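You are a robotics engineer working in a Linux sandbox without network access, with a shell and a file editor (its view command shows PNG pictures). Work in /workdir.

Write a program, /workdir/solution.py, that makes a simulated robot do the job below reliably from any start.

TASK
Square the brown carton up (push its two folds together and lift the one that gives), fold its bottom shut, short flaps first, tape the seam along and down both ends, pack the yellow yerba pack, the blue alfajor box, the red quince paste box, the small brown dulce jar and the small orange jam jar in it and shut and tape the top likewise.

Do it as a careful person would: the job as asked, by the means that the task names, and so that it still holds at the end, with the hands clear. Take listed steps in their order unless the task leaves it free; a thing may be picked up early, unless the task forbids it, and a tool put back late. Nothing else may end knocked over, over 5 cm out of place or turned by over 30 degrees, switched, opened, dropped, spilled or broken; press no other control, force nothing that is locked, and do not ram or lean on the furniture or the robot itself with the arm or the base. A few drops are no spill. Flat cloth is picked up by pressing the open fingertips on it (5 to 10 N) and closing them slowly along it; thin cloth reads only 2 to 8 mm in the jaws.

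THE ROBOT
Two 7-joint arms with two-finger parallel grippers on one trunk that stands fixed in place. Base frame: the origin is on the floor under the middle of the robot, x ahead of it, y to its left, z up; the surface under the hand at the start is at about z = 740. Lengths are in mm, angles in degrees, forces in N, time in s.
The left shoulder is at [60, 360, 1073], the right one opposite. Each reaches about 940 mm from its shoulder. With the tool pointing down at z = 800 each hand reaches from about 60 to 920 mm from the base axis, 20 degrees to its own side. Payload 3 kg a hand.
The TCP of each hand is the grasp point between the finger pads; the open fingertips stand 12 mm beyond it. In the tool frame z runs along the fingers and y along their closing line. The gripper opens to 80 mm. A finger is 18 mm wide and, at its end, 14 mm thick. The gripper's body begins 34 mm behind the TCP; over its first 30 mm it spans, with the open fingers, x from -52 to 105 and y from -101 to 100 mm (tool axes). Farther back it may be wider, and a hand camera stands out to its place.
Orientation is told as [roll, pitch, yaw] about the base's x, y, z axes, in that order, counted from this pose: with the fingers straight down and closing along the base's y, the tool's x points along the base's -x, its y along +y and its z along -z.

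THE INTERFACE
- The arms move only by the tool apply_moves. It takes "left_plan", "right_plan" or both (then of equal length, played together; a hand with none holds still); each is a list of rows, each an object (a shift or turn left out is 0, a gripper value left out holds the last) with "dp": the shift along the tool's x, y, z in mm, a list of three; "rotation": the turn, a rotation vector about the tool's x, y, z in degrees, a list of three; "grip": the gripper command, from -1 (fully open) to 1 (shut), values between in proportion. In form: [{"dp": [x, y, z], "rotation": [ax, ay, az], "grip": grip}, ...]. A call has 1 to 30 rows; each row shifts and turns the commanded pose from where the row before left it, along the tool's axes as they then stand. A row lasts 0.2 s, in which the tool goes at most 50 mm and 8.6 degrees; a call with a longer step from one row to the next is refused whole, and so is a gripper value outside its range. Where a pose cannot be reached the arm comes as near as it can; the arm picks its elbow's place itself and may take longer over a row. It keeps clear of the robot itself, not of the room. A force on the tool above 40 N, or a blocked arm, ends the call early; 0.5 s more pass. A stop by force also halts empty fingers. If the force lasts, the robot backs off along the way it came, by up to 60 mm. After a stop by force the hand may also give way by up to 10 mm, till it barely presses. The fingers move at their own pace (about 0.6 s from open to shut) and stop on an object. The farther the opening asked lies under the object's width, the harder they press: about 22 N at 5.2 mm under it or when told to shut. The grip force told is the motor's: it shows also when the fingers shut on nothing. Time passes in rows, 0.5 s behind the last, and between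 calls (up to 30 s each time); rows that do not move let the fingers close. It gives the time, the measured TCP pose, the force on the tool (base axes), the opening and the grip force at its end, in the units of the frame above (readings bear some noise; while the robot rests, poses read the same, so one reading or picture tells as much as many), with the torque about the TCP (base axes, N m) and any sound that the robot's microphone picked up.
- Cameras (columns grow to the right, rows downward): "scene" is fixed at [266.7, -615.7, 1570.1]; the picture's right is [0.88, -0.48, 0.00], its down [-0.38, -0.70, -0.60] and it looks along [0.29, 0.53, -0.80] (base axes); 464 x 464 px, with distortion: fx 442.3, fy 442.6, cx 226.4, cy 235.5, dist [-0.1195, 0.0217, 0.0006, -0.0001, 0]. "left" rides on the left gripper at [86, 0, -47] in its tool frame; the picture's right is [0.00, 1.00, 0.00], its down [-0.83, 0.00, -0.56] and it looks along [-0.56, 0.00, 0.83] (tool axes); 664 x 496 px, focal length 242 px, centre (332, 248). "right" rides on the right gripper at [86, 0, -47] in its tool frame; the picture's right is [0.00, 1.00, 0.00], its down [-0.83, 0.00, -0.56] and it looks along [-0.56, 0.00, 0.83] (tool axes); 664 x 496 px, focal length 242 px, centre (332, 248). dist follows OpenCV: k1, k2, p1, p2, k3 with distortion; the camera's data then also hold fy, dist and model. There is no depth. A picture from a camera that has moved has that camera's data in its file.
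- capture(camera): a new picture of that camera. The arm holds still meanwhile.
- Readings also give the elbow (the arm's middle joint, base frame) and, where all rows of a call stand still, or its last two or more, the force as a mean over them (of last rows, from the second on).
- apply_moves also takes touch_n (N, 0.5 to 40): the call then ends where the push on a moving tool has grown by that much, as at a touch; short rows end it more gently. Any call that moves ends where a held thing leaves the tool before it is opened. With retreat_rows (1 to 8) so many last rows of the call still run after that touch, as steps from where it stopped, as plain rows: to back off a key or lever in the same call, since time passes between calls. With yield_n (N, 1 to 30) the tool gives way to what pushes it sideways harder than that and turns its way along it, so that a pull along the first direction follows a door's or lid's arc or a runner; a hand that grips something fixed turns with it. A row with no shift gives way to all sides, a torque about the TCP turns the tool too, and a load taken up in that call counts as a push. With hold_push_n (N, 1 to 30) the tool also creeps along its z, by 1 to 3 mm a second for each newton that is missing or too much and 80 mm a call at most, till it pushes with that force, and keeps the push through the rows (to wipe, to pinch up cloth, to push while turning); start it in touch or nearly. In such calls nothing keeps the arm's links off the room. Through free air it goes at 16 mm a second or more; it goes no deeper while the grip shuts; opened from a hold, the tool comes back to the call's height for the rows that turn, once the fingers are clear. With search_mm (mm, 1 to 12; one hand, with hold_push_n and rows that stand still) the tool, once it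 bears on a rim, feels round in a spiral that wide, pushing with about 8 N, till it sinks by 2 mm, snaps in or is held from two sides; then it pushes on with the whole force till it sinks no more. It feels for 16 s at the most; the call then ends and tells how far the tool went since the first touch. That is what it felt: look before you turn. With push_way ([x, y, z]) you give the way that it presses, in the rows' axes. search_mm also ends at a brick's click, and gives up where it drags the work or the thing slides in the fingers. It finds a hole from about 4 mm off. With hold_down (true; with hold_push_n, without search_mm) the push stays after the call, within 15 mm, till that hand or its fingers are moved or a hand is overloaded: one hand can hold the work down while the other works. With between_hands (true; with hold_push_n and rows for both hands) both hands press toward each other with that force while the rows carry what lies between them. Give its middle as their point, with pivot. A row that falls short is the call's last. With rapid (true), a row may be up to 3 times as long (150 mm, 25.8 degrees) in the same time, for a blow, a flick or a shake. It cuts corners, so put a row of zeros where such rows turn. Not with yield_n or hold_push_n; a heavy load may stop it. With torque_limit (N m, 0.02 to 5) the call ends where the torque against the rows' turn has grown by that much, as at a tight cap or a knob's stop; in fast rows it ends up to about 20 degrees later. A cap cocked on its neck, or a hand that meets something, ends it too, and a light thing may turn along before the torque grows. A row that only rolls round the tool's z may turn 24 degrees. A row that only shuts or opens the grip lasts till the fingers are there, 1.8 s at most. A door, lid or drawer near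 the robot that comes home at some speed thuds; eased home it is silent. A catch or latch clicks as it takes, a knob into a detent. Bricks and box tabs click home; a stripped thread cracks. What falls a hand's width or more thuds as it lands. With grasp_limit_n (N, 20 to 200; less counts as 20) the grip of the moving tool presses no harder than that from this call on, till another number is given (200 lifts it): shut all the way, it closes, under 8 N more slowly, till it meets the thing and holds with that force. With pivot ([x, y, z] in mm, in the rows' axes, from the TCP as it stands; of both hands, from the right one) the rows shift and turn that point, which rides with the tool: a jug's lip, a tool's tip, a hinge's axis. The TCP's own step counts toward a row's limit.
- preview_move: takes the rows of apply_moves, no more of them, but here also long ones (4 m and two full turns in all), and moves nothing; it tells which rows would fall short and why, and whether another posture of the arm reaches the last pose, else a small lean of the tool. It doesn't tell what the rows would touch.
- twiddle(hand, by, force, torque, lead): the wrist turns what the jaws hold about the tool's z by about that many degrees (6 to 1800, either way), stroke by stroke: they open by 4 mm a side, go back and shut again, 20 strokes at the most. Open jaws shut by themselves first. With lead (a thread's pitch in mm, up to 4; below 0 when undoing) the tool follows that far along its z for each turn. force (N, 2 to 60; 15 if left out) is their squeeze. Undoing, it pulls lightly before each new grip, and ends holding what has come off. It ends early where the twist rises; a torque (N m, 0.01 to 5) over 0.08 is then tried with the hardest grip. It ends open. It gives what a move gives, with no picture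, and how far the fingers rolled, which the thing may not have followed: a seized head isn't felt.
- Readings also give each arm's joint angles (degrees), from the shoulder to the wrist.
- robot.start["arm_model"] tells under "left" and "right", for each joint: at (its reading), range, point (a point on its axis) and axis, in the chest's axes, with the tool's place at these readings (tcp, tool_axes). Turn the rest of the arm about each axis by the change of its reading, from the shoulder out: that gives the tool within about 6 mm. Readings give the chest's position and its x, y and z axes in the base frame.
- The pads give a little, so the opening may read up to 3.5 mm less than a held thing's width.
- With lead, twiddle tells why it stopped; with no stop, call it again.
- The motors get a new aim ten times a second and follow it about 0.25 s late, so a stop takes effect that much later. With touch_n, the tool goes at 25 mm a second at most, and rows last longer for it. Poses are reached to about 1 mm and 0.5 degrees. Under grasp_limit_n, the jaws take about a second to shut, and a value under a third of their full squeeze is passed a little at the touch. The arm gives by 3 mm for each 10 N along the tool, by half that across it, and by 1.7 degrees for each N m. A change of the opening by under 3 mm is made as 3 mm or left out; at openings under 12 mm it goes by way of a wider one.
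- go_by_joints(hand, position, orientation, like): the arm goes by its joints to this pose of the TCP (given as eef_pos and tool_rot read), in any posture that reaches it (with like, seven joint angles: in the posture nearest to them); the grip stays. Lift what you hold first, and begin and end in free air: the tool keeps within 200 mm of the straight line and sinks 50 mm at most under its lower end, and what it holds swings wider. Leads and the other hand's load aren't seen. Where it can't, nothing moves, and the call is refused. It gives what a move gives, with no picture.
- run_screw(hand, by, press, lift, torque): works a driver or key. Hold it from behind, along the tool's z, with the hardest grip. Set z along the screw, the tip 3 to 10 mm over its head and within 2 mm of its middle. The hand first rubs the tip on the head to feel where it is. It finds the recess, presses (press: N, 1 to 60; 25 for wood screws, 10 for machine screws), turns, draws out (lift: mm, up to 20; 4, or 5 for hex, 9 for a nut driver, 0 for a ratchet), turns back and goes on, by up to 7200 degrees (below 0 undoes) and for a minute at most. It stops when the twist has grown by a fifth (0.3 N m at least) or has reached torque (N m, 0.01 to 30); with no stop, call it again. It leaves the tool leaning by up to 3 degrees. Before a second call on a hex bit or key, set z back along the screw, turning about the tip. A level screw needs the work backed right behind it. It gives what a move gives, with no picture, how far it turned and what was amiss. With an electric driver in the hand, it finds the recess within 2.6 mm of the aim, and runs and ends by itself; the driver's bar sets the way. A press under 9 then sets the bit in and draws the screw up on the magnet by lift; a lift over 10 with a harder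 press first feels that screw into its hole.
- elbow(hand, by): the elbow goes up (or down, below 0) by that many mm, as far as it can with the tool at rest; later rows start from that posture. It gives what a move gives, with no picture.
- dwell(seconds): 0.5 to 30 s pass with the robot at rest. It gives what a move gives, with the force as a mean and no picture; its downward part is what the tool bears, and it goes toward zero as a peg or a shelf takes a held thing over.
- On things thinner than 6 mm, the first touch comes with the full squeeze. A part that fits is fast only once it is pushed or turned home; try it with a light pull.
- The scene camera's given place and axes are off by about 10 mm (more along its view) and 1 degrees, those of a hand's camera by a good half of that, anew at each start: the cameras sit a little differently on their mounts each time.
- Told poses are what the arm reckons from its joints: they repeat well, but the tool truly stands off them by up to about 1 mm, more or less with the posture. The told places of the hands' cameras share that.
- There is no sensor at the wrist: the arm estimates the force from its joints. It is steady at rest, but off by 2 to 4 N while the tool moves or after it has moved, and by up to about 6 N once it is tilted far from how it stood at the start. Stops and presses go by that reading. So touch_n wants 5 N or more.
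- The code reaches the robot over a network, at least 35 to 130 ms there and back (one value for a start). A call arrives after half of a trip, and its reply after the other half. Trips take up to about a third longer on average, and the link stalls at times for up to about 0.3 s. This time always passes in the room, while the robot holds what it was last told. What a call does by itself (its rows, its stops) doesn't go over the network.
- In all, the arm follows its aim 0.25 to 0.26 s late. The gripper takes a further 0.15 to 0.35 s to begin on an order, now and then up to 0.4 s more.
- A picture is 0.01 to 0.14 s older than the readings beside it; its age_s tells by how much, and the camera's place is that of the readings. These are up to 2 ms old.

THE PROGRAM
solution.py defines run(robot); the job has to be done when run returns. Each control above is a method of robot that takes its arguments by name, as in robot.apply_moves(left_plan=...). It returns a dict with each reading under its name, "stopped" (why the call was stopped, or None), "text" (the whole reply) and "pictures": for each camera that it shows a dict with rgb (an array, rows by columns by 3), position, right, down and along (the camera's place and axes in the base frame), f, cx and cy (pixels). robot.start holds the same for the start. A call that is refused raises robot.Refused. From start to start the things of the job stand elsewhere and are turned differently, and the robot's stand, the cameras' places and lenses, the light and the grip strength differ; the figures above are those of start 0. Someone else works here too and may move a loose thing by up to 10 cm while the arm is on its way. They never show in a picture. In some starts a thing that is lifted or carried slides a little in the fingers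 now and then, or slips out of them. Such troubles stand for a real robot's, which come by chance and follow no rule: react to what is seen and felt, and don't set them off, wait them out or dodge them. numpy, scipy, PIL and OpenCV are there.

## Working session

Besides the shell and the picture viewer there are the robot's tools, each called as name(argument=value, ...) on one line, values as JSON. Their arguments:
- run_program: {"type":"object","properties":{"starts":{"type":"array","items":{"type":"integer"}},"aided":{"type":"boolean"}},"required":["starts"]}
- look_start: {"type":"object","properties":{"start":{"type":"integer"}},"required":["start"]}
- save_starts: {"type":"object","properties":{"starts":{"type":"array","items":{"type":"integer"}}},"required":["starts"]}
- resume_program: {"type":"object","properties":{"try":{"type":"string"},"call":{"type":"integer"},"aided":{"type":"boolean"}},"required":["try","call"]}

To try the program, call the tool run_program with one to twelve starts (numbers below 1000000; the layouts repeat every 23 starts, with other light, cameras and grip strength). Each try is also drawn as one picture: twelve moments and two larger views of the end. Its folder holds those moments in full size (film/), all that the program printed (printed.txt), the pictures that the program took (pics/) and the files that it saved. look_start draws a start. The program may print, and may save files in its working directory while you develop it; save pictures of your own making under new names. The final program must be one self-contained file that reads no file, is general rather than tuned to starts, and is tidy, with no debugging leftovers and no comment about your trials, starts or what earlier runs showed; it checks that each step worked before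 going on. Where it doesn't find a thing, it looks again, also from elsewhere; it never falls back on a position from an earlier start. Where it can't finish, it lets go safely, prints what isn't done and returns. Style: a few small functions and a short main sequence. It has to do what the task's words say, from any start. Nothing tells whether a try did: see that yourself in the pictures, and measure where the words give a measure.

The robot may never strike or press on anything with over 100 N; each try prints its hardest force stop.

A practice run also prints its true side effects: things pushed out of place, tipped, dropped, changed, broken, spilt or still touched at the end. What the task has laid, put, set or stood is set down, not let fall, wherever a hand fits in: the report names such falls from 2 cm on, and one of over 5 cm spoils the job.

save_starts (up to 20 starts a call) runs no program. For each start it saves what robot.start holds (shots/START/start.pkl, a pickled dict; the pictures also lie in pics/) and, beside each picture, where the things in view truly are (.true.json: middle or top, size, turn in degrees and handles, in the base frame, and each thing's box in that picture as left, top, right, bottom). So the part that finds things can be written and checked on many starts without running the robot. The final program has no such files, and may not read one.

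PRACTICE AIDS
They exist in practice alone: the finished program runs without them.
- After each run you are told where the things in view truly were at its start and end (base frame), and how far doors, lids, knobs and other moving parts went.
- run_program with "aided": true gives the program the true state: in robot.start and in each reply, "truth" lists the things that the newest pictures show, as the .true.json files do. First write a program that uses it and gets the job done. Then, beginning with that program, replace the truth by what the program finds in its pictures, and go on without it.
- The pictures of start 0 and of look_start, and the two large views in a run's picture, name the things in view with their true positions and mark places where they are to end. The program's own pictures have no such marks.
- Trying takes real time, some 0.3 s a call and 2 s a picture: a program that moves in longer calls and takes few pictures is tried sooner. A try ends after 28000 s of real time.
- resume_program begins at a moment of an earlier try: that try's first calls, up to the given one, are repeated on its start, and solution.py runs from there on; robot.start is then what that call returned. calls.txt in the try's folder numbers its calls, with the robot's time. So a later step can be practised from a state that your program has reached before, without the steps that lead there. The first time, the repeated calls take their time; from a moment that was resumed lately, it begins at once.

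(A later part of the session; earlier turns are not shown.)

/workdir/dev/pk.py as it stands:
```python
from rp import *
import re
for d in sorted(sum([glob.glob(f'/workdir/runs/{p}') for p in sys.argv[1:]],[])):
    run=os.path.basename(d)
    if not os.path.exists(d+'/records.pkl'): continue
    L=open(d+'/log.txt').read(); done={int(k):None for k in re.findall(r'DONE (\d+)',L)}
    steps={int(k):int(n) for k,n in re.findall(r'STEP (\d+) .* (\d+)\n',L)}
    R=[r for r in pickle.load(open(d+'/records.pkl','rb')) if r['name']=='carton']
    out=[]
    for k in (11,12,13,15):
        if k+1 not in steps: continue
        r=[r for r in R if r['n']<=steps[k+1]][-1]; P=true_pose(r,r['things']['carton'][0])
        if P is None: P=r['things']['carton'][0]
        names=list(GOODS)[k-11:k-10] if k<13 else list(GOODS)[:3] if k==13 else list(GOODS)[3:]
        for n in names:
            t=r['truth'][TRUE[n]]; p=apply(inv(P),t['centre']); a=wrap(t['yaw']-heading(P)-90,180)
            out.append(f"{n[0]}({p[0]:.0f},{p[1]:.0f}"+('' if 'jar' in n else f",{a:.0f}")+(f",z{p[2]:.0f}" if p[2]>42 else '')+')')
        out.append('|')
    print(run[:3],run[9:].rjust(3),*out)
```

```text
truly, parts that move: brown carton front bottom flap turns from 90 (shut) to 0 (open) degrees: 0 at the start, -0.2 to 90.3 on the way, 90 at the end; brown carton left bottom flap turns from 90 (shut) to 0 (open) degrees: 0 at the start, 0 to 165.1 on the way, 89.7 at the end; brown carton back bottom flap turns from 90 (shut) to 0 (open) degrees: 0 at the start, 0 to 90.2 on the way, 90 at the end; brown carton left wall turns from 90 (shut) to 0 (open) degrees: 2 at the start, 2 to 134.6 on the way, 87.6 at the end; brown carton back wall turns from 90 (shut) to 0 (open) degrees: 178 at the start,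 45.4 to 178 on the way, 92.4 at the end; brown carton left top flap turns from 90 (shut) to 0 (open) degrees: 0 at the start, -1.5 to 0 on the way, -1.5 at the end; brown carton front top flap turns from 90 (shut) to 0 (open) degrees: 0 at the start, -65 to 1.6 on the way, -30.3 at the end; brown carton back top flap turns from 90 (shut) to 0 (open) degrees: 0 at the start, -66.5 to 1.4 on the way, -31.1 at the end
Trying to pack the dulce jar: stopped in row 22 (left hand): the force on the tool changed by as much as was asked; the commanded pose now lies on the row's line, as far along as the tool got.
Trying to pack the dulce jar: stopped in row 22 (left hand): the force on the tool changed by as much as was asked; the commanded pose now lies on the row's line, as far along as the tool got.
Trying to pack the dulce jar: stopped in row 22 (left hand): the force on the tool changed by as much as was asked; the commanded pose now lies on the row's line, as far along as the tool got.
Trying to pack the dulce jar: stopped in row 22 (left hand): the force on the tool changed by as much as was asked; the commanded pose now lies on the row's line, as far along as the tool got.
Trying to pack the dulce jar: stopped in row 22 (left hand): the force on the tool changed by as much as was asked; the commanded pose now lies on the row's line, as far along as the tool got.
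Trying to pack the dulce jar: stopped in row 22 (left hand): the force on the tool changed by as much as was asked; the commanded pose now lies on the row's line, as far along as the tool got.
failed at pack the dulce jar 684 Trouble('gave up')

start 32: the program ran to its end; ended at 1045 s after 626 calls; force stops 0; side effects: none; picture: runs/088_start32/film.png
truly, at the start (base frame, mm): brown carton middle [413.0, -165.0, 742.0], turned -79.0 degrees; yellow yerba pack middle [558.0, 169.0, 775.0], turned 101.0 degrees; brown carton inside top [370.0, -174.0, 823.0], turned -79.0 degrees; blue alfajor box middle [468.0, 151.0, 771.0], turned 101.0 degrees; red quince paste box middle [690.0, 196.0, 767.0], turned 101.0 degrees; small brown dulce jar middle [642.0, 133.0, 779.0], turned 101.0 degrees; small orange jam jar middle [621.0, 235.0, 779.0], turned 101.0 degrees; carton leaflet middle [721.0, -226.0, 873.0], turned -84.0 degrees; brown carton back top flap middle [532.0, -306.0, 751.0], turned to 0.0 degrees (shut 90.0, open 0.0); brown carton back wall middle [443.0, -323.0, 751.0], turned to 178.0 degrees (shut 90.0, open 0.0); green parts tray middle [571.0, 172.0, 746.0], turned 101.0 degrees; brown carton front top flap middle [503.0, -149.0, 742.0], turned to 0.0 degrees (shut 90.0, open 0.0); brown carton left top flap middle [492.0, -110.0, 748.0], turned to 0.0 degrees (shut 90.0, open 0.0); brown carton back bottom flap middle [353.0, -339.0, 751.0], turned to 0.0 degrees (shut 90.0, open 0.0); brown carton left wall middle [406.0, -126.0, 748.0], turned to 2.0 degrees (shut 90.0, open 0.0); red tape gun middle [423.0, -575.0, 769.0], turned 16.0 degrees
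truly, at the end (base frame, mm): brown carton middle [419.0, -79.0, 792.0], turned 34.0 degrees; brown carton right top flap middle [535.0, -101.0, 839.0], turned to 89.8 degrees (shut 90.0, open 0.0); brown carton left top flap middle [399.0, -189.0, 839.0], turned to 89.8 degrees (shut 90.0, open 0.0); brown carton front top flap middle [442.0, -113.0, 843.0], turned to 90.1 degrees (shut 90.0, open 0.0); brown carton back top flap middle [493.0, -178.0, 843.0], turned to 90.0 degrees (shut 90.0, open 0.0); brown carton right wall middle [568.0, -77.0, 792.0], turned to 87.6 degrees (shut 90.0, open 0.0); brown carton left wall middle [366.0, -214.0, 792.0], turned to 87.6 degrees (shut 90.0, open 0.0); brown carton back wall middle [516.0, -211.0, 792.0], turned to 92.4 degrees (shut 90.0, open 0.0); green parts tray middle [571.0, 172.0, 746.0], turned 101.0 degrees; red tape gun middle [422.0, -576.0, 769.0], turned 16.0 degrees; carton leaflet middle [728.0, -227.0, 873.0], turned -85.0 degrees
truly, parts that move: brown carton back top flap turns from 90 (shut) to 0 (open) degrees: 0 at the start, -66.2 to 90 on the way, 90 at the end; brown carton back wall turns from 90 (shut) to 0 (open) degrees: 178 at the start, 46.1 to 178 on the way, 92.4 at the end; brown carton front top flap turns from 90 (shut) to 0 (open) degrees: 0 at the start, -65.3 to 90.1 on the way, 90.1 at the end; brown carton left top flap turns from 90 (shut) to 0 (open) degrees: 0 at the start, -1.3 to 98.7 on the way, 89.8 at the end; brown carton back bottom flap turns from 90 (shut) to 0 (open) degrees: 0 at the start, 0 to 90.3 on the way, 90 at the end; brown carton left wall turns from 90 (shut) to 0 (open) degrees: 2 at the start, 2 to 133.9 on the way, 87.6 at the end; brown carton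 front bottom flap turns from 90 (shut) to 0 (open) degrees: 0 at the start, 0 to 90.3 on the way, 90 at the end; brown carton right top flap turns from 90 (shut) to 0 (open) degrees: -0 at the start, -1.6 to 89.8 on the way, 89.8 at the end
all done 626 1329

start 56: the program ran to its end; ended at 1650 s after 1052 calls; force stops 0; side effects: none; picture: runs/088_start56/film.png
truly, at the start (base frame, mm): brown carton middle [499.0, -237.0, 742.0], turned -63.0 degrees; yellow yerba pack middle [655.0, 80.0, 775.0], turned 169.0 degrees; brown carton inside top [460.0, -257.0, 823.0], turned -63.0 degrees; blue alfajor box middle [637.0, -10.0, 771.0], turned 169.0 degrees; red quince paste box middle [680.0, 213.0, 767.0], turned 169.0 degrees; small brown dulce jar middle [720.0, 144.0, 779.0], turned 169.0 degrees; small orange jam jar middle [618.0, 164.0, 779.0], turned 169.0 degrees; brown carton back wall middle [572.0, -379.0, 751.0], turned to 178.0 degrees (shut 90.0, open 0.0); brown carton back top flap middle [653.0, -337.0, 751.0], turned to 0.0 degrees (shut 90.0, open 0.0); brown carton back bottom flap middle [491.0, -421.0, 751.0], turned to 0.0 degrees (shut 90.0, open 0.0); brown carton front top flap middle [581.0, -195.0, 742.0], turned to 0.0 degrees (shut 90.0, open 0.0); brown carton left wall middle [481.0, -201.0, 748.0], turned to 2.0 degrees (shut 90.0, open 0.0); brown carton left top flap middle [559.0, -161.0, 748.0], turned to 0.0 degrees (shut 90.0, open 0.0); brown carton front bottom flap middle [418.0, -278.0, 742.0], turned to 0.0 degrees (shut 90.0, open 0.0); brown carton left bottom flap middle [403.0, -241.0, 748.0], turned to 0.0 degrees (shut 90.0, open 0.0); green parts tray middle [657.0, 93.0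, 746.0], turned 169.0 degrees
truly, at the end (base frame, mm): brown carton middle [492.0, -186.0, 792.0], turned 34.0 degrees; brown carton right top flap middle [609.0, -208.0, 839.0], turned to 90.0 degrees (shut 90.0, open 0.0); brown carton left top flap middle [473.0, -296.0, 839.0], turned to 90.0 degrees (shut 90.0, open 0.0); brown carton front top flap middle [515.0, -220.0, 843.0], turned to 90.3 degrees (shut 90.0, open 0.0); brown carton back top flap middle [567.0, -284.0, 843.0], turned to 90.3 degrees (shut 90.0, open 0.0); brown carton right wall middle [642.0, -184.0, 792.0], turned to 87.6 degrees (shut 90.0, open 0.0); brown carton left wall middle [440.0, -320.0, 792.0], turned to 87.6 degrees (shut 90.0, open 0.0); brown carton back wall middle [589.0, -318.0, 792.0], turned to 92.4 degrees (shut 90.0, open 0.0); green parts tray middle [657.0, 93.0, 746.0], turned 169.0 degrees; red tape gun middle [597.0, -649.0, 769.0], turned 10.0 degrees
truly, parts that move: brown carton back wall turns from 90 (shut) to 0 (open) degrees: 178 at the start, 45.8 to 178 on the way, 92.4 at the end; brown carton back top flap turns from 90 (shut) to 0 (open) degrees: 0 at the start, -66.4 to 90.3 on the way, 90.3 at the end; brown carton back bottom flap turns from 90 (shut) to 0 (open) degrees: 0 at the start, 0 to 90.3 on the way, 90 at the end; brown carton front top flap turns from 90 (shut) to 0 (open) degrees: 0 at the start, -63.9 to 90.3 on the way, 90.3 at the end; brown carton left wall turns from 90 (shut) to 0 (open) degrees: 2 at the start, 2 to 134.2 on the way, 87.6 at the end; brown carton left top flap turns from 90 (shut) to 0 (open) degrees: 0 at the start, -1.5 to 99.6 on the way, 90 at the end; brown carton front bottom flap turns from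 90 (shut) to 0 (open) degrees: 0 at the start, -0.1 to 90.3 on the way, 90 at the end; brown carton left bottom flap turns from 90 (shut) to 0 (open) degrees: 0 at the start, 0 to 165.1 on the way, 89.7 at the end
Trying to tape the bottom: no tape holds the flaps along the seam and down both ends.
Trying to tape the bottom: no tape holds the flaps along the seam and down both ends.
Trying to tape the bottom: no tape holds the flaps along the seam and down both ends.
Trying to tape the top: stopped in row 5 (right hand): the held thing left the tool; the commanded pose is now the measured one.
all done 1052 2000

start 46: the program ran to its end; ended at 1091 s after 622 calls; force stops 0; side effects: none; picture: runs/088_start46/film.png
truly, at the start (base frame, mm): brown carton middle [521.0, -183.0, 742.0], turned -124.0 degrees; yellow yerba pack middle [627.0, 173.0, 775.0], turned 76.0 degrees; brown carton inside top [484.0, -158.0, 823.0], turned -124.0 degrees; blue alfajor box middle [538.0, 196.0, 771.0], turned 76.0 degrees; red quince paste box middle [758.0, 140.0, 767.0], turned 76.0 degrees; small brown dulce jar middle [687.0, 104.0, 779.0], turned 76.0 degrees; small orange jam jar middle [712.0, 205.0, 779.0], turned 76.0 degrees; green parts tray middle [640.0, 170.0, 746.0], turned 76.0 degrees; brown carton front top flap middle [597.0, -233.0, 742.0], turned to 0.0 degrees (shut 90.0, open 0.0); brown carton left top flap middle [616.0, -198.0, 748.0], turned to 0.0 degrees (shut 90.0, open 0.0); carton leaflet middle [813.0, -251.0, 873.0], turned -93.0 degrees; brown carton back top flap middle [508.0, -366.0, 751.0], turned to 0.0 degrees (shut 90.0, open 0.0); brown carton left wall middle [543.0, -149.0, 748.0], turned to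 2.0 degrees (shut 90.0, open 0.0); brown carton back wall middle [432.0, -316.0, 751.0], turned to 178.0 degrees (shut 90.0, open 0.0); brown carton right top flap middle [483.0, -397.0, 745.0], turned to -0.0 degrees (shut 90.0, open 0.0); brown carton right wall middle [410.0, -349.0, 745.0], turned to 2.0 degrees (shut 90.0, open 0.0)
truly, at the end (base frame, mm): brown carton middle [517.0, -107.0, 792.0], turned 28.0 degrees; brown carton right top flap middle [631.0, -142.0, 839.0], turned to 89.8 degrees (shut 90.0, open 0.0); brown carton left top flap middle [485.0, -214.0, 839.0], turned to 89.8 degrees (shut 90.0, open 0.0); brown carton front top flap middle [536.0, -143.0, 843.0], turned to 90.1 degrees (shut 90.0, open 0.0); brown carton back top flap middle [580.0, -213.0, 843.0], turned to 90.1 degrees (shut 90.0, open 0.0); brown carton right wall middle [666.0, -122.0, 792.0], turned to 87.6 degrees (shut 90.0, open 0.0); brown carton left wall middle [450.0, -235.0, 792.0], turned to 87.6 degrees (shut 90.0, open 0.0); brown carton back wall middle [599.0, -249.0, 792.0], turned to 92.4 degrees (shut 90.0, open 0.0); red tape gun middle [507.0, -537.0, 769.0], turned -12.0 degrees; green parts tray middle [640.0, 170.0, 746.0], turned 76.0 degrees; carton leaflet middle [813.0, -251.0, 873.0], turned -93.0 degrees
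truly, parts that move: brown carton front top flap turns from 90 (shut) to 0 (open) degrees: 0 at the start, -65.3 to 90.1 on the way, 90.1 at the end; brown carton left top flap turns from 90 (shut) to 0 (open) degrees: 0 at the start, -1.5 to 97.7 on the way, 89.8 at the end; brown carton back top flap turns from 90 (shut) to 0 (open) degrees: 0 at the start, -66 to 90.1 on the way, 90.1 at the end; brown carton left wall turns from 90 (shut) to 0 (open) degrees: 2 at the start, 2 to 133.7 on the way, 87.6 at the end; brown carton back wall turns from 90 (shut) to 0 (open) degrees: 178 at the start, 46.3 to 178 on the way, 92.4 at the end; brown carton right top flap turns from 90 (shut) to 0 (open) degrees: -0 at the start, -1.6 to 89.8 on the way, 89.8 at the end; brown carton right wall turns from 90 (shut) to 0 (open) degrees: 2 at the start, 2 to 133.7 on the way, 87.6 at the end; brown carton left bottom flap turns from 90 (shut) to 0 (open) degrees: 0 at the start, 0 to 164.8 on the way, 89.7 at the end
Trying to pack the alfajor box: stopped in row 5 (left hand): the held thing left the tool; the commanded pose is now the measured one.
all done 622 1379

start 47: the program ran to its end; ended at 1313 s after 775 calls; force stops 0; side effects: none; picture: runs/088_start47/film.png
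truly, at the start (base frame, mm): yellow yerba pack middle [738.0, 192.0, 775.0], turned 65.0 degrees; brown carton inside top [706.0, -156.0, 823.0], turned -112.0 degrees; blue alfajor box middle [654.0, 231.0, 771.0], turned 65.0 degrees; red quince paste box middle [860.0, 136.0, 767.0], turned 65.0 degrees; small brown dulce jar middle [784.0, 114.0, 779.0], turned 65.0 degrees; small orange jam jar middle [828.0, 208.0, 779.0], turned 65.0 degrees; brown carton back bottom flap middle [603.0, -287.0, 751.0], turned to 0.0 degrees (shut 90.0, open 0.0); brown carton right bottom flap middle [592.0, -326.0, 745.0], turned to -0.0 degrees (shut 90.0, open 0.0); brown carton back wall middle [688.0, -321.0, 751.0], turned to 178.0 degrees (shut 90.0, open 0.0); brown carton back top flap middle [773.0, -355.0, 751.0], turned to 0.0 degrees (shut 90.0, open 0.0); brown carton front bottom flap middle [663.0, -138.0, 742.0], turned to 0.0 degrees (shut 90.0, open 0.0); brown carton left bottom flap middle [681.0, -103.0, 748.0], turned to 0.0 degrees (shut 90.0, open 0.0); brown carton left wall middle [762.0, -135.0, 748.0], turned to 2.0 degrees (shut 90.0, open 0.0); brown carton front top flap middle [832.0, -206.0, 742.0], turned to 0.0 degrees (shut 90.0, open 0.0); red tape gun middle [686.0, -588.0, 769.0], turned 11.0 degrees; brown carton left top flap middle [843.0, -168.0, 748.0], turned to 0.0 degrees (shut 90.0, open 0.0)
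truly, at the end (base frame, mm): brown carton middle [574.0, -114.0, 792.0], turned 25.0 degrees; brown carton inside top [608.0, -188.0, 748.0], turned 25.0 degrees; red quince paste box middle [567.0, -199.0, 769.0], turned -58.0 degrees; small brown dulce jar middle [638.0, -206.0, 777.0], turned 101.0 degrees; small orange jam jar middle [609.0, -153.0, 777.0], turned -179.0 degrees; red tape gun middle [686.0, -569.0, 769.0], turned 12.0 degrees; brown carton front top flap middle [585.0, -139.0, 873.0], turned to 43.5 degrees (shut 90.0, open 0.0); brown carton right top flap middle [685.0, -154.0, 840.0], turned to 88.8 degrees (shut 90.0, open 0.0); brown carton right wall middle [722.0, -136.0, 792.0], turned to 87.6 degrees (shut 90.0, open 0.0); brown carton back top flap middle [635.0, -231.0, 869.0], turned to 50.9 degrees (shut 90.0, open 0.0); brown carton back wall middle [648.0, -260.0, 792.0], turned to 92.4 degrees (shut 90.0, open 0.0); green parts tray middle [750.0, 187.0, 746.0], turned 65.0 degrees; brown carton left top flap middle [537.0, -220.0, 840.0], turned to 88.6 degrees (shut 90.0, open 0.0); brown carton right bottom flap middle [685.0, -154.0, 745.0], turned to 89.7 degrees (shut 90.0, open 0.0); brown carton front bottom flap middle [591.0, -151.0, 742.0], turned to 90.0 degrees (shut 90.0, open 0.0); brown carton back bottom flap middle [631.0, -223.0, 742.0], turned to 90.0 degrees (shut 90.0, open 0.0)
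truly, parts that move: brown carton back bottom flap turns from 90 (shut) to 0 (open) degrees: 0 at the start, 0 to 90.2 on the way, 90 at the end; brown carton right bottom flap turns from 90 (shut) to 0 (open) degrees: -0 at the start, -0 to 165.2 on the way, 89.7 at the end; brown carton back wall turns from 90 (shut) to 0 (open) degrees: 178 at the start, 45.8 to 178 on the way, 92.4 at the end; brown carton back top flap turns from 90 (shut) to 0 (open) degrees: 0 at the start, -65.9 to 87.9 on the way, 50.9 at the end; brown carton front bottom flap turns from 90 (shut) to 0 (open) degrees: 0 at the start, 0 to 90.3 on the way, 90 at the end; brown carton left bottom flap turns from 90 (shut) to 0 (open) degrees: 0 at the start, 0 to 164.8 on the way, 89.7 at the end; brown carton left wall turns from 90 (shut) to 0 (open) degrees: 2 at the start, 2 to 134.2 on the way, 87.6 at the end; brown carton front top flap turns from 90 (shut) to 0 (open) degrees: 0 at the start, -64.6 to 89 on the way, 43.5 at the end
Trying to tape the top: a place is out of reach.
Trying to tape the top: a place is out of reach.
Trying to tape the top: a place is out of reach.
Trying to tape the top: a place is out of reach.
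Trying to tape the top: a place is out of reach.
Trying to tape the top: a place is out of reach.
failed at tape the top 772 Trouble('gave up')

start 49: the program ran to its end; ended at 1263 s after 773 calls; force stops 0; side effects: none; picture: runs/088_start49/film.png
truly, at the start (base frame, mm): brown carton middle [610.0, -235.0, 742.0], turned -90.0 degrees; yellow yerba pack middle [567.0, 80.0, 775.0], turned 158.0 degrees; brown carton inside top [565.0, -235.0, 823.0], turned -90.0 degrees; blue alfajor box middle [533.0, -6.0, 771.0], turned 158.0 degrees; red quince paste box middle [618.0, 205.0, 767.0], turned 158.0 degrees; small brown dulce jar middle [643.0, 130.0, 779.0], turned 158.0 degrees; small orange jam jar middle [547.0, 169.0, 779.0], turned 158.0 degrees; brown carton back bottom flap middle [519.0, -395.0, 751.0], turned to 0.0 degrees (shut 90.0, open 0.0); brown carton back wall middle [610.0, -395.0, 751.0], turned to 178.0 degrees (shut 90.0, open 0.0); brown carton front bottom flap middle [519.0, -235.0, 742.0], turned to 0.0 degrees (shut 90.0, open 0.0); brown carton left bottom flap middle [523.0, -195.0, 748.0], turned to 0.0 degrees (shut 90.0, open 0.0); green parts tray middle [572.0, 92.0, 746.0], turned 158.0 degrees; brown carton back top flap middle [701.0, -395.0, 751.0], turned to 0.0 degrees (shut 90.0, open 0.0); brown carton left wall middle [610.0, -195.0, 748.0], turned to 2.0 degrees (shut 90.0, open 0.0); brown carton front top flap middle [701.0, -235.0, 742.0], turned to 0.0 degrees (shut 90.0, open 0.0); brown carton left top flap middle [697.0, -195.0, 748.0], turned to 0.0 degrees (shut 90.0, open 0.0)
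truly, at the end (base frame, mm): brown carton middle [516.0, -183.0, 792.0], turned 27.0 degrees; blue alfajor box middle [619.0, -220.0, 773.0], turned 118.0 degrees; small brown dulce jar middle [584.0, -275.0, 777.0], turned -85.0 degrees; red tape gun middle [630.0, -638.0, 769.0], turned 1.0 degrees; brown carton front top flap middle [529.0, -208.0, 873.0], turned to 43.4 degrees (shut 90.0, open 0.0); brown carton right top flap middle [629.0, -219.0, 840.0], turned to 88.8 degrees (shut 90.0, open 0.0); brown carton right wall middle [665.0, -200.0, 792.0], turned to 87.6 degrees (shut 90.0, open 0.0); brown carton back top flap middle [581.0, -298.0, 869.0], turned to 51.1 degrees (shut 90.0, open 0.0); green parts tray middle [572.0, 92.0, 746.0], turned 158.0 degrees; brown carton back wall middle [595.0, -326.0, 792.0], turned to 92.4 degrees (shut 90.0, open 0.0); brown carton left top flap middle [483.0, -290.0, 840.0], turned to 88.6 degrees (shut 90.0, open 0.0); brown carton back bottom flap middle [577.0, -290.0, 742.0], turned to 90.0 degrees (shut 90.0, open 0.0); brown carton left wall middle [447.0, -310.0, 792.0], turned to 87.6 degrees (shut 90.0, open 0.0)
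truly, parts that move: brown carton back bottom flap turns from 90 (shut) to 0 (open) degrees: 0 at the start, 0 to 90.2 on the way, 90 at the end; brown carton back wall turns from 90 (shut) to 0 (open) degrees: 178 at the start, 46 to 178 on the way, 92.4 at the end; brown carton front bottom flap turns from 90 (shut) to 0 (open) degrees: 0 at the start, 0 to 90.3 on the way, 90 at the end; brown carton left bottom flap turns from 90 (shut) to 0 (open) degrees: 0 at the start, 0 to 164.8 on the way, 89.7 at the end; brown carton back top flap turns from 90 (shut) to 0 (open) degrees: 0 at the start, -66.9 to 88.2 on the way, 51.1 at the end; brown carton left wall turns from 90 (shut) to 0 (open) degrees: 2 at the start, 2 to 134 on the way, 87.6 at the end; brown carton front top flap turns from 90 (shut) to 0 (open) degrees: 0 at the start, -64.3 to 87.9 on the way, 43.4 at the end; brown carton left top flap turns from 90 (shut) to 0 (open) degrees: 0 at the start, -1.4 to 99.4 on the way, 88.6 at the end
Trying to tape the top: a place is out of reach.
Trying to tape the top: a place is out of reach.
Trying to tape the top: a place is out of reach.
Trying to tape the top: a place is out of reach.
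Trying to tape the top: a place is out of reach.
Trying to tape the top: a place is out of reach.
failed at tape the top 770 Trouble('gave up')

start 63: the program ran to its end; ended at 1113 s after 684 calls; force stops 0; side effects: none; picture: runs/088_start63/film.png
truly, at the start (base frame, mm): brown carton middle [474.0, -175.0, 742.0], turned -94.0 degrees; yellow yerba pack middle [486.0, 148.0, 775.0], turned 109.0 degrees; brown carton inside top [429.0, -172.0, 823.0], turned -94.0 degrees; blue alfajor box middle [399.0, 118.0, 771.0], turned 109.0 degrees; red quince paste box middle [614.0, 192.0, 767.0], turned 109.0 degrees; small brown dulce jar middle [574.0, 123.0, 779.0], turned 109.0 degrees; small orange jam jar middle [540.0, 221.0, 779.0], turned 109.0 degrees; green parts tray middle [499.0, 152.0, 746.0], turned 109.0 degrees; carton leaflet middle [724.0, -236.0, 873.0], turned -89.0 degrees; brown carton back top flap middle [555.0, -341.0, 751.0], turned to 0.0 degrees (shut 90.0, open 0.0); brown carton front top flap middle [565.0, -181.0, 742.0], turned to 0.0 degrees (shut 90.0, open 0.0); brown carton left top flap middle [564.0, -141.0, 748.0], turned to 0.0 degrees (shut 90.0, open 0.0); brown carton back wall middle [463.0, -335.0, 751.0], turned to 178.0 degrees (shut 90.0, open 0.0); brown carton left wall middle [476.0, -135.0, 748.0], turned to 2.0 degrees (shut 90.0, open 0.0); brown carton back bottom flap middle [372.0, -329.0, 751.0], turned to 0.0 degrees (shut 90.0, open 0.0); brown carton front bottom flap middle [383.0, -169.0, 742.0], turned to 0.0 degrees (shut 90.0, open 0.0)
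truly, at the end (base frame, mm): brown carton middle [381.0, -63.0, 792.0], turned 50.0 degrees; brown carton right top flap middle [499.0, -51.0, 839.0], turned to 90.0 degrees (shut 90.0, open 0.0); brown carton left top flap middle [392.0, -174.0, 839.0], turned to 90.0 degrees (shut 90.0, open 0.0); brown carton right wall middle [524.0, -19.0, 792.0], turned to 87.6 degrees (shut 90.0, open 0.0); brown carton left wall middle [368.0, -206.0, 792.0], turned to 87.6 degrees (shut 90.0, open 0.0); brown carton front top flap middle [412.0, -89.0, 843.0], turned to 90.3 degrees (shut 90.0, open 0.0); brown carton back top flap middle [479.0, -137.0, 843.0], turned to 90.2 degrees (shut 90.0, open 0.0); green parts tray middle [499.0, 152.0, 746.0], turned 109.0 degrees; brown carton back wall middle [511.0, -163.0, 792.0], turned to 92.4 degrees (shut 90.0, open 0.0); red tape gun middle [403.0, -556.0, 769.0], turned -16.0 degrees; carton leaflet middle [724.0, -236.0, 873.0], turned -89.0 degrees
truly, parts that move: brown carton back top flap turns from 90 (shut) to 0 (open) degrees: 0 at the start, -66.4 to 90.3 on the way, 90.2 at the end; brown carton front top flap turns from 90 (shut) to 0 (open) degrees: 0 at the start, -65.9 to 90.3 on the way, 90.3 at the end; brown carton left top flap turns from 90 (shut) to 0 (open) degrees: 0 at the start, -2.4 to 99.6 on the way, 90 at the end; brown carton back wall turns from 90 (shut) to 0 (open) degrees: 178 at the start, 45.6 to 178 on the way, 92.4 at the end; brown carton left wall turns from 90 (shut) to 0 (open) degrees: 2 at the start, 2 to 134.4 on the way, 87.6 at the end; brown carton back bottom flap turns from 90 (shut) to 0 (open) degrees: 0 at the start, 0 to 90.2 on the way, 90 at the end; brown carton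 front bottom flap turns from 90 (shut) to 0 (open) degrees: 0 at the start, 0 to 90.3 on the way, 90 at the end; brown carton right top flap turns from 90 (shut) to 0 (open) degrees: -0 at the start, -1.8 to 90 on the way, 90 at the end
all done 684 1384

start 65: the program ran to its end; ended at 1083 s after 636 calls; force stops 0; side effects: none; picture: runs/088_start65/film.png
truly, at the start (base frame, mm): brown carton middle [651.0, -203.0, 742.0], turned -90.0 degrees; yellow yerba pack middle [669.0, 169.0, 775.0], turned 13.0 degrees; brown carton inside top [606.0, -203.0, 823.0], turned -90.0 degrees; blue alfajor box middle [648.0, 258.0, 771.0], turned 13.0 degrees; red quince paste box middle [700.0, 37.0, 767.0], turned 13.0 degrees; small brown dulce jar middle [636.0, 83.0, 779.0], turned 13.0 degrees; small orange jam jar middle [737.0, 108.0, 779.0], turned 13.0 degrees; green parts tray middle [672.0, 156.0, 746.0], turned 13.0 degrees; brown carton left bottom flap middle [563.0, -163.0, 748.0], turned to 0.0 degrees (shut 90.0, open 0.0); brown carton front bottom flap middle [560.0, -204.0, 742.0], turned to 0.0 degrees (shut 90.0, open 0.0); brown carton back bottom flap middle [561.0, -363.0, 751.0], turned to 0.0 degrees (shut 90.0, open 0.0); brown carton left wall middle [651.0, -163.0, 748.0], turned to 2.0 degrees (shut 90.0, open 0.0); brown carton back wall middle [652.0, -363.0, 751.0], turned to 178.0 degrees (shut 90.0, open 0.0); brown carton left top flap middle [738.0, -162.0, 748.0], turned to 0.0 degrees (shut 90.0, open 0.0); brown carton front top flap middle [742.0, -202.0, 742.0], turned to 0.0 degrees (shut 90.0, open 0.0)
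truly, at the end (base frame, mm): brown carton middle [540.0, -120.0, 792.0], turned 28.0 degrees; brown carton right top flap middle [654.0, -153.0, 839.0], turned to 89.8 degrees (shut 90.0, open 0.0); brown carton left top flap middle [510.0, -228.0, 839.0], turned to 89.8 degrees (shut 90.0, open 0.0); brown carton front top flap middle [560.0, -156.0, 843.0], turned to 90.1 degrees (shut 90.0, open 0.0); brown carton back top flap middle [604.0, -225.0, 843.0], turned to 90.1 degrees (shut 90.0, open 0.0); brown carton right wall middle [689.0, -132.0, 792.0], turned to 87.6 degrees (shut 90.0, open 0.0); brown carton left wall middle [475.0, -249.0, 792.0], turned to 87.6 degrees (shut 90.0, open 0.0); brown carton back wall middle [624.0, -261.0, 792.0], turned to 92.4 degrees (shut 90.0, open 0.0); green parts tray middle [672.0, 156.0, 746.0], turned 13.0 degrees; red tape gun middle [632.0, -584.0, 769.0], turned 1.0 degrees
truly, parts that move: brown carton left bottom flap turns from 90 (shut) to 0 (open) degrees: 0 at the start, 0 to 164.4 on the way, 89.7 at the end; brown carton front bottom flap turns from 90 (shut) to 0 (open) degrees: 0 at the start, -0.4 to 90.3 on the way, 90 at the end; brown carton back bottom flap turns from 90 (shut) to 0 (open) degrees: 0 at the start, 0 to 90.3 on the way, 90 at the end; brown carton left wall turns from 90 (shut) to 0 (open) degrees: 2 at the start, 2 to 133.8 on the way, 87.6 at the end; brown carton back wall turns from 90 (shut) to 0 (open) degrees: 178 at the start, 46.2 to 178 on the way, 92.4 at the end; brown carton left top flap turns from 90 (shut) to 0 (open) degrees: 0 at the start, -1.5 to 99.6 on the way, 89.8 at the end; brown carton front top flap turns from 90 (shut) to 0 (open) degrees: 0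 at the start, -64.5 to 90.1 on the way, 90.1 at the end; brown carton right wall turns from 90 (shut) to 0 (open) degrees: 2 at the start, 2 to 90.1 on the way, 87.6 at the end
all done 636 1403

start 66: the program ran to its end; ended at 1070 s after 645 calls; force stops 0; side effects: none; picture: runs/088_start66/film.png
truly, at the start (base frame, mm): brown carton middle [617.0, -158.0, 742.0], turned -88.0 degrees; yellow yerba pack middle [669.0, 172.0, 775.0], turned 56.0 degrees; brown carton inside top [572.0, -160.0, 823.0], turned -88.0 degrees; blue alfajor box middle [592.0, 224.0, 771.0], turned 56.0 degrees; red quince paste box middle [780.0, 97.0, 767.0], turned 56.0 degrees; small brown dulce jar middle [702.0, 87.0, 779.0], turned 56.0 degrees; small orange jam jar middle [760.0, 173.0, 779.0], turned 56.0 degrees; green parts tray middle [679.0, 165.0, 746.0], turned 56.0 degrees; brown carton left wall middle [615.0, -118.0, 748.0], turned to 2.0 degrees (shut 90.0, open 0.0); brown carton left bottom flap middle [527.0, -122.0, 748.0], turned to 0.0 degrees (shut 90.0, open 0.0); brown carton front bottom flap middle [525.0, -162.0, 742.0], turned to 0.0 degrees (shut 90.0, open 0.0); brown carton back wall middle [623.0, -318.0, 751.0], turned to 178.0 degrees (shut 90.0, open 0.0); brown carton back bottom flap middle [532.0, -322.0, 751.0], turned to 0.0 degrees (shut 90.0, open 0.0); brown carton left top flap middle [702.0, -114.0, 748.0], turned to 0.0 degrees (shut 90.0, open 0.0); brown carton front top flap middle [708.0, -154.0, 742.0], turned to 0.0 degrees (shut 90.0, open 0.0); brown carton back top flap middle [715.0, -314.0, 751.0], turned to 0.0 degrees (shut 90.0, open 0.0)
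truly, at the end (base frame, mm): brown carton middle [499.0, -98.0, 792.0], turned 32.0 degrees; brown carton left top flap middle [475.0, -207.0, 839.0], turned to 89.8 degrees (shut 90.0, open 0.0); brown carton right top flap middle [615.0, -125.0, 839.0], turned to 89.8 degrees (shut 90.0, open 0.0); brown carton back top flap middle [569.0, -199.0, 843.0], turned to 90.1 degrees (shut 90.0, open 0.0); brown carton front top flap middle [521.0, -133.0, 843.0], turned to 90.1 degrees (shut 90.0, open 0.0); brown carton left wall middle [441.0, -230.0, 792.0], turned to 87.6 degrees (shut 90.0, open 0.0); brown carton right wall middle [649.0, -102.0, 792.0], turned to 87.6 degrees (shut 90.0, open 0.0); brown carton back wall middle [591.0, -234.0, 792.0], turned to 92.4 degrees (shut 90.0, open 0.0); green parts tray middle [679.0, 165.0, 746.0], turned 56.0 degrees; red tape gun middle [613.0, -538.0, 769.0], turned 11.0 degrees
truly, parts that move: brown carton left wall turns from 90 (shut) to 0 (open) degrees: 2 at the start, 2 to 133.9 on the way, 87.6 at the end; brown carton left bottom flap turns from 90 (shut) to 0 (open) degrees: 0 at the start, 0 to 164.9 on the way, 89.7 at the end; brown carton front bottom flap turns from 90 (shut) to 0 (open) degrees: 0 at the start, -0.1 to 90.3 on the way, 90 at the end; brown carton back wall turns from 90 (shut) to 0 (open) degrees: 178 at the start, 46.1 to 178 on the way, 92.4 at the end; brown carton back bottom flap turns from 90 (shut) to 0 (open) degrees: 0 at the start, 0 to 90.2 on the way, 90 at the end; brown carton left top flap turns from 90 (shut) to 0 (open) degrees: 0 at the start, -1.5 to 99.5 on the way, 89.8 at the end; brown carton front top flap turns from 90 (shut) to 0 (open) degrees: 0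 at the start, -64.1 to 90.2 on the way, 90.1 at the end; brown carton back top flap turns from 90 (shut) to 0 (open) degrees: 0 at the start, -65.9 to 90.1 on the way, 90.1 at the end
Trying to pack the alfajor box: stopped in row 2 (left hand): the arm was blocked (hand on something outside); the commanded pose is now the measured one.
all done 645 1399

start 82: the program ran to its end; ended at 1406 s after 933 calls; force stops 0; side effects: none; picture: runs/088_start82/film.png
truly, at the start (base frame, mm): brown carton middle [645.0, -176.0, 742.0], turned -79.0 degrees; yellow yerba pack middle [752.0, 158.0, 775.0], turned -121.0 degrees; brown carton inside top [601.0, -185.0, 823.0], turned -79.0 degrees; blue alfajor box middle [831.0, 112.0, 771.0], turned -121.0 degrees; red quince paste box middle [636.0, 227.0, 767.0], turned -121.0 degrees; small brown dulce jar middle [714.0, 241.0, 779.0], turned -121.0 degrees; small orange jam jar middle [661.0, 152.0, 779.0], turned -121.0 degrees; brown carton front bottom flap middle [555.0, -194.0, 742.0], turned to 0.0 degrees (shut 90.0, open 0.0); brown carton left bottom flap middle [551.0, -154.0, 748.0], turned to 0.0 degrees (shut 90.0, open 0.0); brown carton back bottom flap middle [586.0, -351.0, 751.0], turned to 0.0 degrees (shut 90.0, open 0.0); brown carton left wall middle [637.0, -137.0, 748.0], turned to 2.0 degrees (shut 90.0, open 0.0); brown carton back wall middle [675.0, -333.0, 751.0], turned to 178.0 degrees (shut 90.0, open 0.0); brown carton left top flap middle [723.0, -120.0, 748.0], turned to 0.0 degrees (shut 90.0, open 0.0); brown carton front top flap middle [734.0, -159.0, 742.0], turned to 0.0 degrees (shut 90.0, open 0.0); brown carton back top flap middle [765.0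, -316.0, 751.0], turned to 0.0 degrees (shut 90.0, open 0.0); green parts tray middle [741.0, 165.0, 746.0], turned -121.0 degrees
truly, at the end (base frame, mm): brown carton middle [564.0, -124.0, 792.0], turned 27.0 degrees; blue alfajor box middle [671.0, -179.0, 773.0], turned 108.0 degrees; red quince paste box middle [559.0, -206.0, 769.0], turned 123.0 degrees; small brown dulce jar middle [627.0, -212.0, 777.0], turned -28.0 degrees; small orange jam jar middle [601.0, -160.0, 777.0], turned -6.0 degrees; brown carton left top flap middle [530.0, -230.0, 840.0], turned to 88.6 degrees (shut 90.0, open 0.0); brown carton back top flap middle [628.0, -239.0, 869.0], turned to 50.7 degrees (shut 90.0, open 0.0); brown carton front top flap middle [576.0, -148.0, 873.0], turned to 42.5 degrees (shut 90.0, open 0.0); brown carton left wall middle [494.0, -250.0, 792.0], turned to 87.6 degrees (shut 90.0, open 0.0); brown carton back wall middle [642.0, -267.0, 792.0], turned to 92.4 degrees (shut 90.0, open 0.0); brown carton right top flap middle [676.0, -160.0, 840.0], turned to 88.8 degrees (shut 90.0, open 0.0); brown carton back bottom flap middle [624.0, -231.0, 742.0], turned to 90.0 degrees (shut 90.0, open 0.0)
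truly, parts that move: brown carton front bottom flap turns from 90 (shut) to 0 (open) degrees: 0 at the start, 0 to 90.3 on the way, 90 at the end; brown carton left bottom flap turns from 90 (shut) to 0 (open) degrees: 0 at the start, 0 to 164.8 on the way, 89.7 at the end; brown carton back bottom flap turns from 90 (shut) to 0 (open) degrees: 0 at the start, 0 to 90.3 on the way, 90 at the end; brown carton left wall turns from 90 (shut) to 0 (open) degrees: 2 at the start, 2 to 134.1 on the way, 87.6 at the end; brown carton back wall turns from 90 (shut) to 0 (open) degrees: 178 at the start, 45.9 to 178 on the way, 92.4 at the end; brown carton left top flap turns from 90 (shut) to 0 (open) degrees: 0 at the start, -1.5 to 99.3 on the way, 88.6 at the end; brown carton front top flap turns from 90 (shut) to 0 (open) degrees: 0 at the start, -65.5 to 87.4 on the way, 42.5 at the end; brown carton back top flap turns from 90 (shut) to 0 (open) degrees: 0 at the start, -66.1 to 87.6 on the way, 50.7 at the end
Trying to pack the dulce jar: stopped in row 22 (left hand): the force on the tool changed by as much as was asked; the commanded pose now lies on the row's line, as far along as the tool got.
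Trying to tape the top: a place is out of reach.
Letting go: stopped in row 5 (right hand): the held thing left the tool; the commanded pose is now the measured one.
Trying to tape the top: a place is out of reach.
Trying to tape the top: the tape gun is not to be found.
Trying to tape the top: the tape gun is not to be found.
Trying to tape the top: the tape gun is not to be found.
Trying to tape the top: the tape gun is not to be found.
failed at tape the top 930 Trouble('gave up')
```

```bash
cd /workdir/dev; python3 pk.py '088_*'; for s in 44 27 47 49 82 66; do d=../runs/088_start$s; echo "== $s"; awk '/STEP 9/,0' $d/log.txt | grep -E "^SITE|^F [0-9]+ carton|^H alf|^STEP 1[2367]" | sed -E 's/Bb.*//; s/\[[-0-9. ]+\] \[0/[0/' | cut -c1-80 | head -15 | tr '\n' ';' | sed -E 's/ +/ /g; s/carton //g'; echo; done
```

```text
088  27 y(-89,10,5) | a(68,-3,-8) | y(-92,10,2) a(67,-2,-8) q(-46,10,-1) |
088  32 y(-86,6,6) | a(89,-13,-5) | y(-88,6,6) a(89,-12,-4) q(-44,8,7) | d(16,-26) j(14,31) |
088  39 y(-84,9,6) | a(76,-21,-19) | y(-87,6,6) a(77,-21,-19) q(-43,8,4) | d(16,-26) j(14,33) |
088  44 y(-90,6,5) | a(68,-4,-7) | y(-90,5,4) a(68,-4,-7) q(-44,9,6) | d(14,-32) j(16,31) |
088  46 y(-84,6,7) | a(80,0,-5) | y(-89,4,6) a(80,0,-5) q(-43,5,7) | d(16,-31) j(15,32) |
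088  47 y(-84,6,5) | a(72,-1,-1) | y(-91,5,3) a(72,-1,-1) q(-45,8,6) | d(16,-29) j(12,31) |
088  49 y(-83,8,5) | a(71,2,1) | y(-87,7,6) a(71,3,1) q(-44,9,6) | d(16,-31) j(14,31) |
088  56 y(-88,9,6) | a(83,1,-7) | y(-88,9,6) a(84,1,-6) q(-43,9,4) | d(15,-30) j(15,32) |
088  63 y(-83,11,5) | a(73,-25,0) | y(-93,12,1) a(74,-24,0) q(-47,10,4) | d(16,-28) j(17,35) |
088  65 y(-84,7,4) | a(69,0,-1) | y(-89,7,5) a(70,0,-1) q(-45,8,6) | d(16,-31) j(14,31) |
088  66 y(-83,9,5) | a(82,-6,-4) | y(-88,8,5) a(83,-6,-4) q(-43,8,4) | d(13,-25) j(15,33) |
088  82 y(-83,8,5) | a(67,-16,-10) | y(-89,7,5) a(68,-16,-10) q(-44,11,5) | d(14,-25) j(14,33) |
== 44
SITE [ 605. -176. 21.];F 354 [ 606. -176. 21.] [0.83] err [0.8 0.8] -0.0 ;F 371 [ 607. -175. 21.] [0.84] err [0.1 0.3] -0.4 ;F 395 [ 601. -174. 22.] [0.82] err [-2.4 -1.8] 0.2 ;STEP 12 pack the alfajor box 395;H alfajor box (18, 25, -1) 51.0;F 427 [ 627. -183. 24.] [0.83] err [-1.9 -2.1] -0.4 ;STEP 13 pack the quince box 427;F 452 [ 626. -183. 24.] [0.83] err [-1.9 -2. ] -0.3 ;F 506 [ 625. -186. 24.] [0.81] err [0.6 0. ] -0.5 ;F 557 [ 625. -186. 25.] [0.82] err [ 0.8 -0.1] -0.5 ;F 586 [ 626. -184. 24.] [0.8] err [-1.6 -1.8] -0.3 ;F 626 [ 626. -183. 24.] [0.81] err [-1.9 -1.9] -0.4 ;STEP 16 shut the top 626;F 634 [ 625. -186. 24.] [0.8] err [ 0.7 -0.1] -0.5 ;
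== 27
SITE [ 603. -176. 21.];F 411 [ 599. -176. 22.] [0.74] err [ 1.7 -2. ] 0.4 ;F 428 [ 599. -174. 23.] [0.71] err [ 0.4 -1.1] -0.6 ;F 453 [ 591. -178. 23.] [0.74] err [-0.1 -1. ] -0.8 ;STEP 12 pack the alfajor box 453;H alfajor box (18, 25, -1) 53.0;F 483 [ 618. -190. 25.] [0.7] err [0.3 0.8] -0.2 ;STEP 13 pack the quince box 483;F 507 [ 619. -188. 25.] [0.75] err [-2.2 -0.1] -0.0 ;F 537 [ 617. -187. 26.] [0.68] err [-0.1 -1.7] -0.8 ;F 568 [ 616. -187. 26.] [0.64] err [ 0.2 -2.3] -1.0 ;F 599 [ 616. -187. 26.] [0.69] err [-0.1 -2. ] -0.8 ;F 630 [ 616. -187. 26.] [0.66] err [-0.1 -2.1] -0.8 ;F 661 [ 616. -187. 26.] [0.69] err [ 0.1 -1.9] -0.7 ;
== 47
SITE [ 603. -176. 21.];F 383 [ 603. -175. 22.] [0.77] err [ 0.1 -1.6] -0.9 ;F 400 [ 604. -173. 23.] [0.77] err [-0.4 -0. ] -1.3 ;F 435 [ 590. -179. 24.] [0.78] err [ 0.4 -0.1] -1.0 ;STEP 12 pack the alfajor box 435;H alfajor box (18, 25, -1) 51.2;F 478 [ 614. -190. 25.] [0.76] err [0.2 0.4] -0.7 ;STEP 13 pack the quince box 478;F 504 [ 613. -189. 25.] [0.74] err [-0.7 -0.4] -0.7 ;F 537 [ 613. -189. 25.] [0.73] err [-0.6 -0.5] -0.8 ;F 569 [ 612. -189. 25.] [0.72] err [-0.2 -0.7] -0.9 ;STEP 16 shut the top 569;F 577 [ 612. -189. 25.] [0.76] err [-0.1 -1. ] -1.4 ;F 611 [ 609. -189. 25.] [0.76] err [2.7 0.5] -0.1 ;STEP 17 tape the top 611;
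== 49
SITE [ 548. -241. 28.];F 389 [ 544. -244. 28.] [0.75] err [2.1 0.4] 0.3 ;F 407 [ 545. -242. 28.] [0.77] err [0.6 0.4] -0.2 ;F 439 [ 533. -248. 28.] [0.82] err [-0.2 0.5] -0.0 ;STEP 12 pack the alfajor box 439;H alfajor box (18, 25, -1) 51.1;F 472 [ 558. -258. 27.] [0.8] err [0.3 0.8] -0.6 ;STEP 13 pack the quince box 472;F 506 [ 558. -258. 26.] [0.81] err [-0.8 0.3] -0.4 ;F 536 [ 558. -258. 26.] [0.8] err [-0.3 0.5] -0.5 ;F 566 [ 558. -258. 26.] [0.81] err [-0.7 0.4] -0.5 ;STEP 16 shut the top 566;F 575 [ 557. -258. 27.] [0.72] err [ 1. -0.1] -0.9 ;F 609 [ 555. -256. 27.] [0.8] err [1.2 0.8] 0.1 ;STEP 17 tape the top 609;
== 82
SITE [ 589. -185. 25.];F 320 [ 589. -185. 25.] [0.75] err [ 3.5 -0.2] 0.1 ;F 338 [ 590. -184. 26.] [0.66] err [1.9 0. ] -0.7 ;F 373 [ 579. -189. 26.] [0.73] err [-2.2 -0.4] -0.0 ;STEP 12 pack the alfajor box 373;H alfajor box (18, 25, -1) 52.6;F 405 [ 606. -197. 27.] [0.76] err [-1.1 -0.5] -0.7 ;STEP 13 pack the quince box 405;F 430 [ 606. -197. 27.] [0.76] err [-2.1 -0.6] -0.5 ;F 480 [ 603. -199. 27.] [0.68] err [ 1.9 -0.4] -0.9 ;F 507 [ 606. -197. 26.] [0.71] err [-1.9 -0.6] -0.5 ;F 537 [ 606. -197. 27.] [0.72] err [-1.8 -0.5] -0.5 ;STEP 16 shut the top 537;F 545 [ 603. -199. 27.] [0.64] err [ 1.9 -0.4] -1.0 ;F 579 [ 600. -196. 26.] [0.77] err [ 2.7 -0.3] 0.5 ;
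== 66
SITE [ 541. -133. 36.];F 342 [ 542. -134. 36.] [0.71] err [-1.8 0.5] 0.2 ;F 363 [ 539. -136. 36.] [0.73] err [2.1 0.6] -0.1 ;F 398 [ 527. -143. 37.] [0.75] err [-1. -1.] -0.5 ;STEP 12 pack the alfajor box 398;H alfajor box (18, 25, -1) 51.1;F 449 [ 541. -163. 31.] [0.78] err [1.1 0.6] -0.5 ;F 457 [ 543. -160. 30.] [0.71] err [-1.7 -1.2] -0.1 ;STEP 13 pack the quince box 457;F 482 [ 542. -160. 30.] [0.72] err [-0.9 -1.3] -0.3 ;F 513 [ 546. -165. 31.] [0.68] err [-0.4 -1.7] -0.5 ;F 544 [ 547. -165. 31.] [0.74] err [-0.7 -1.6] -0.4 ;STEP 16 shut the top 544;F 552 [ 546. -168. 32.] [0.73] err [1.2 0.7] -0.5 ;F 587 [ 546. -166. 32.] [0.75] err [-1.6 0.7] 0.3 ;
```

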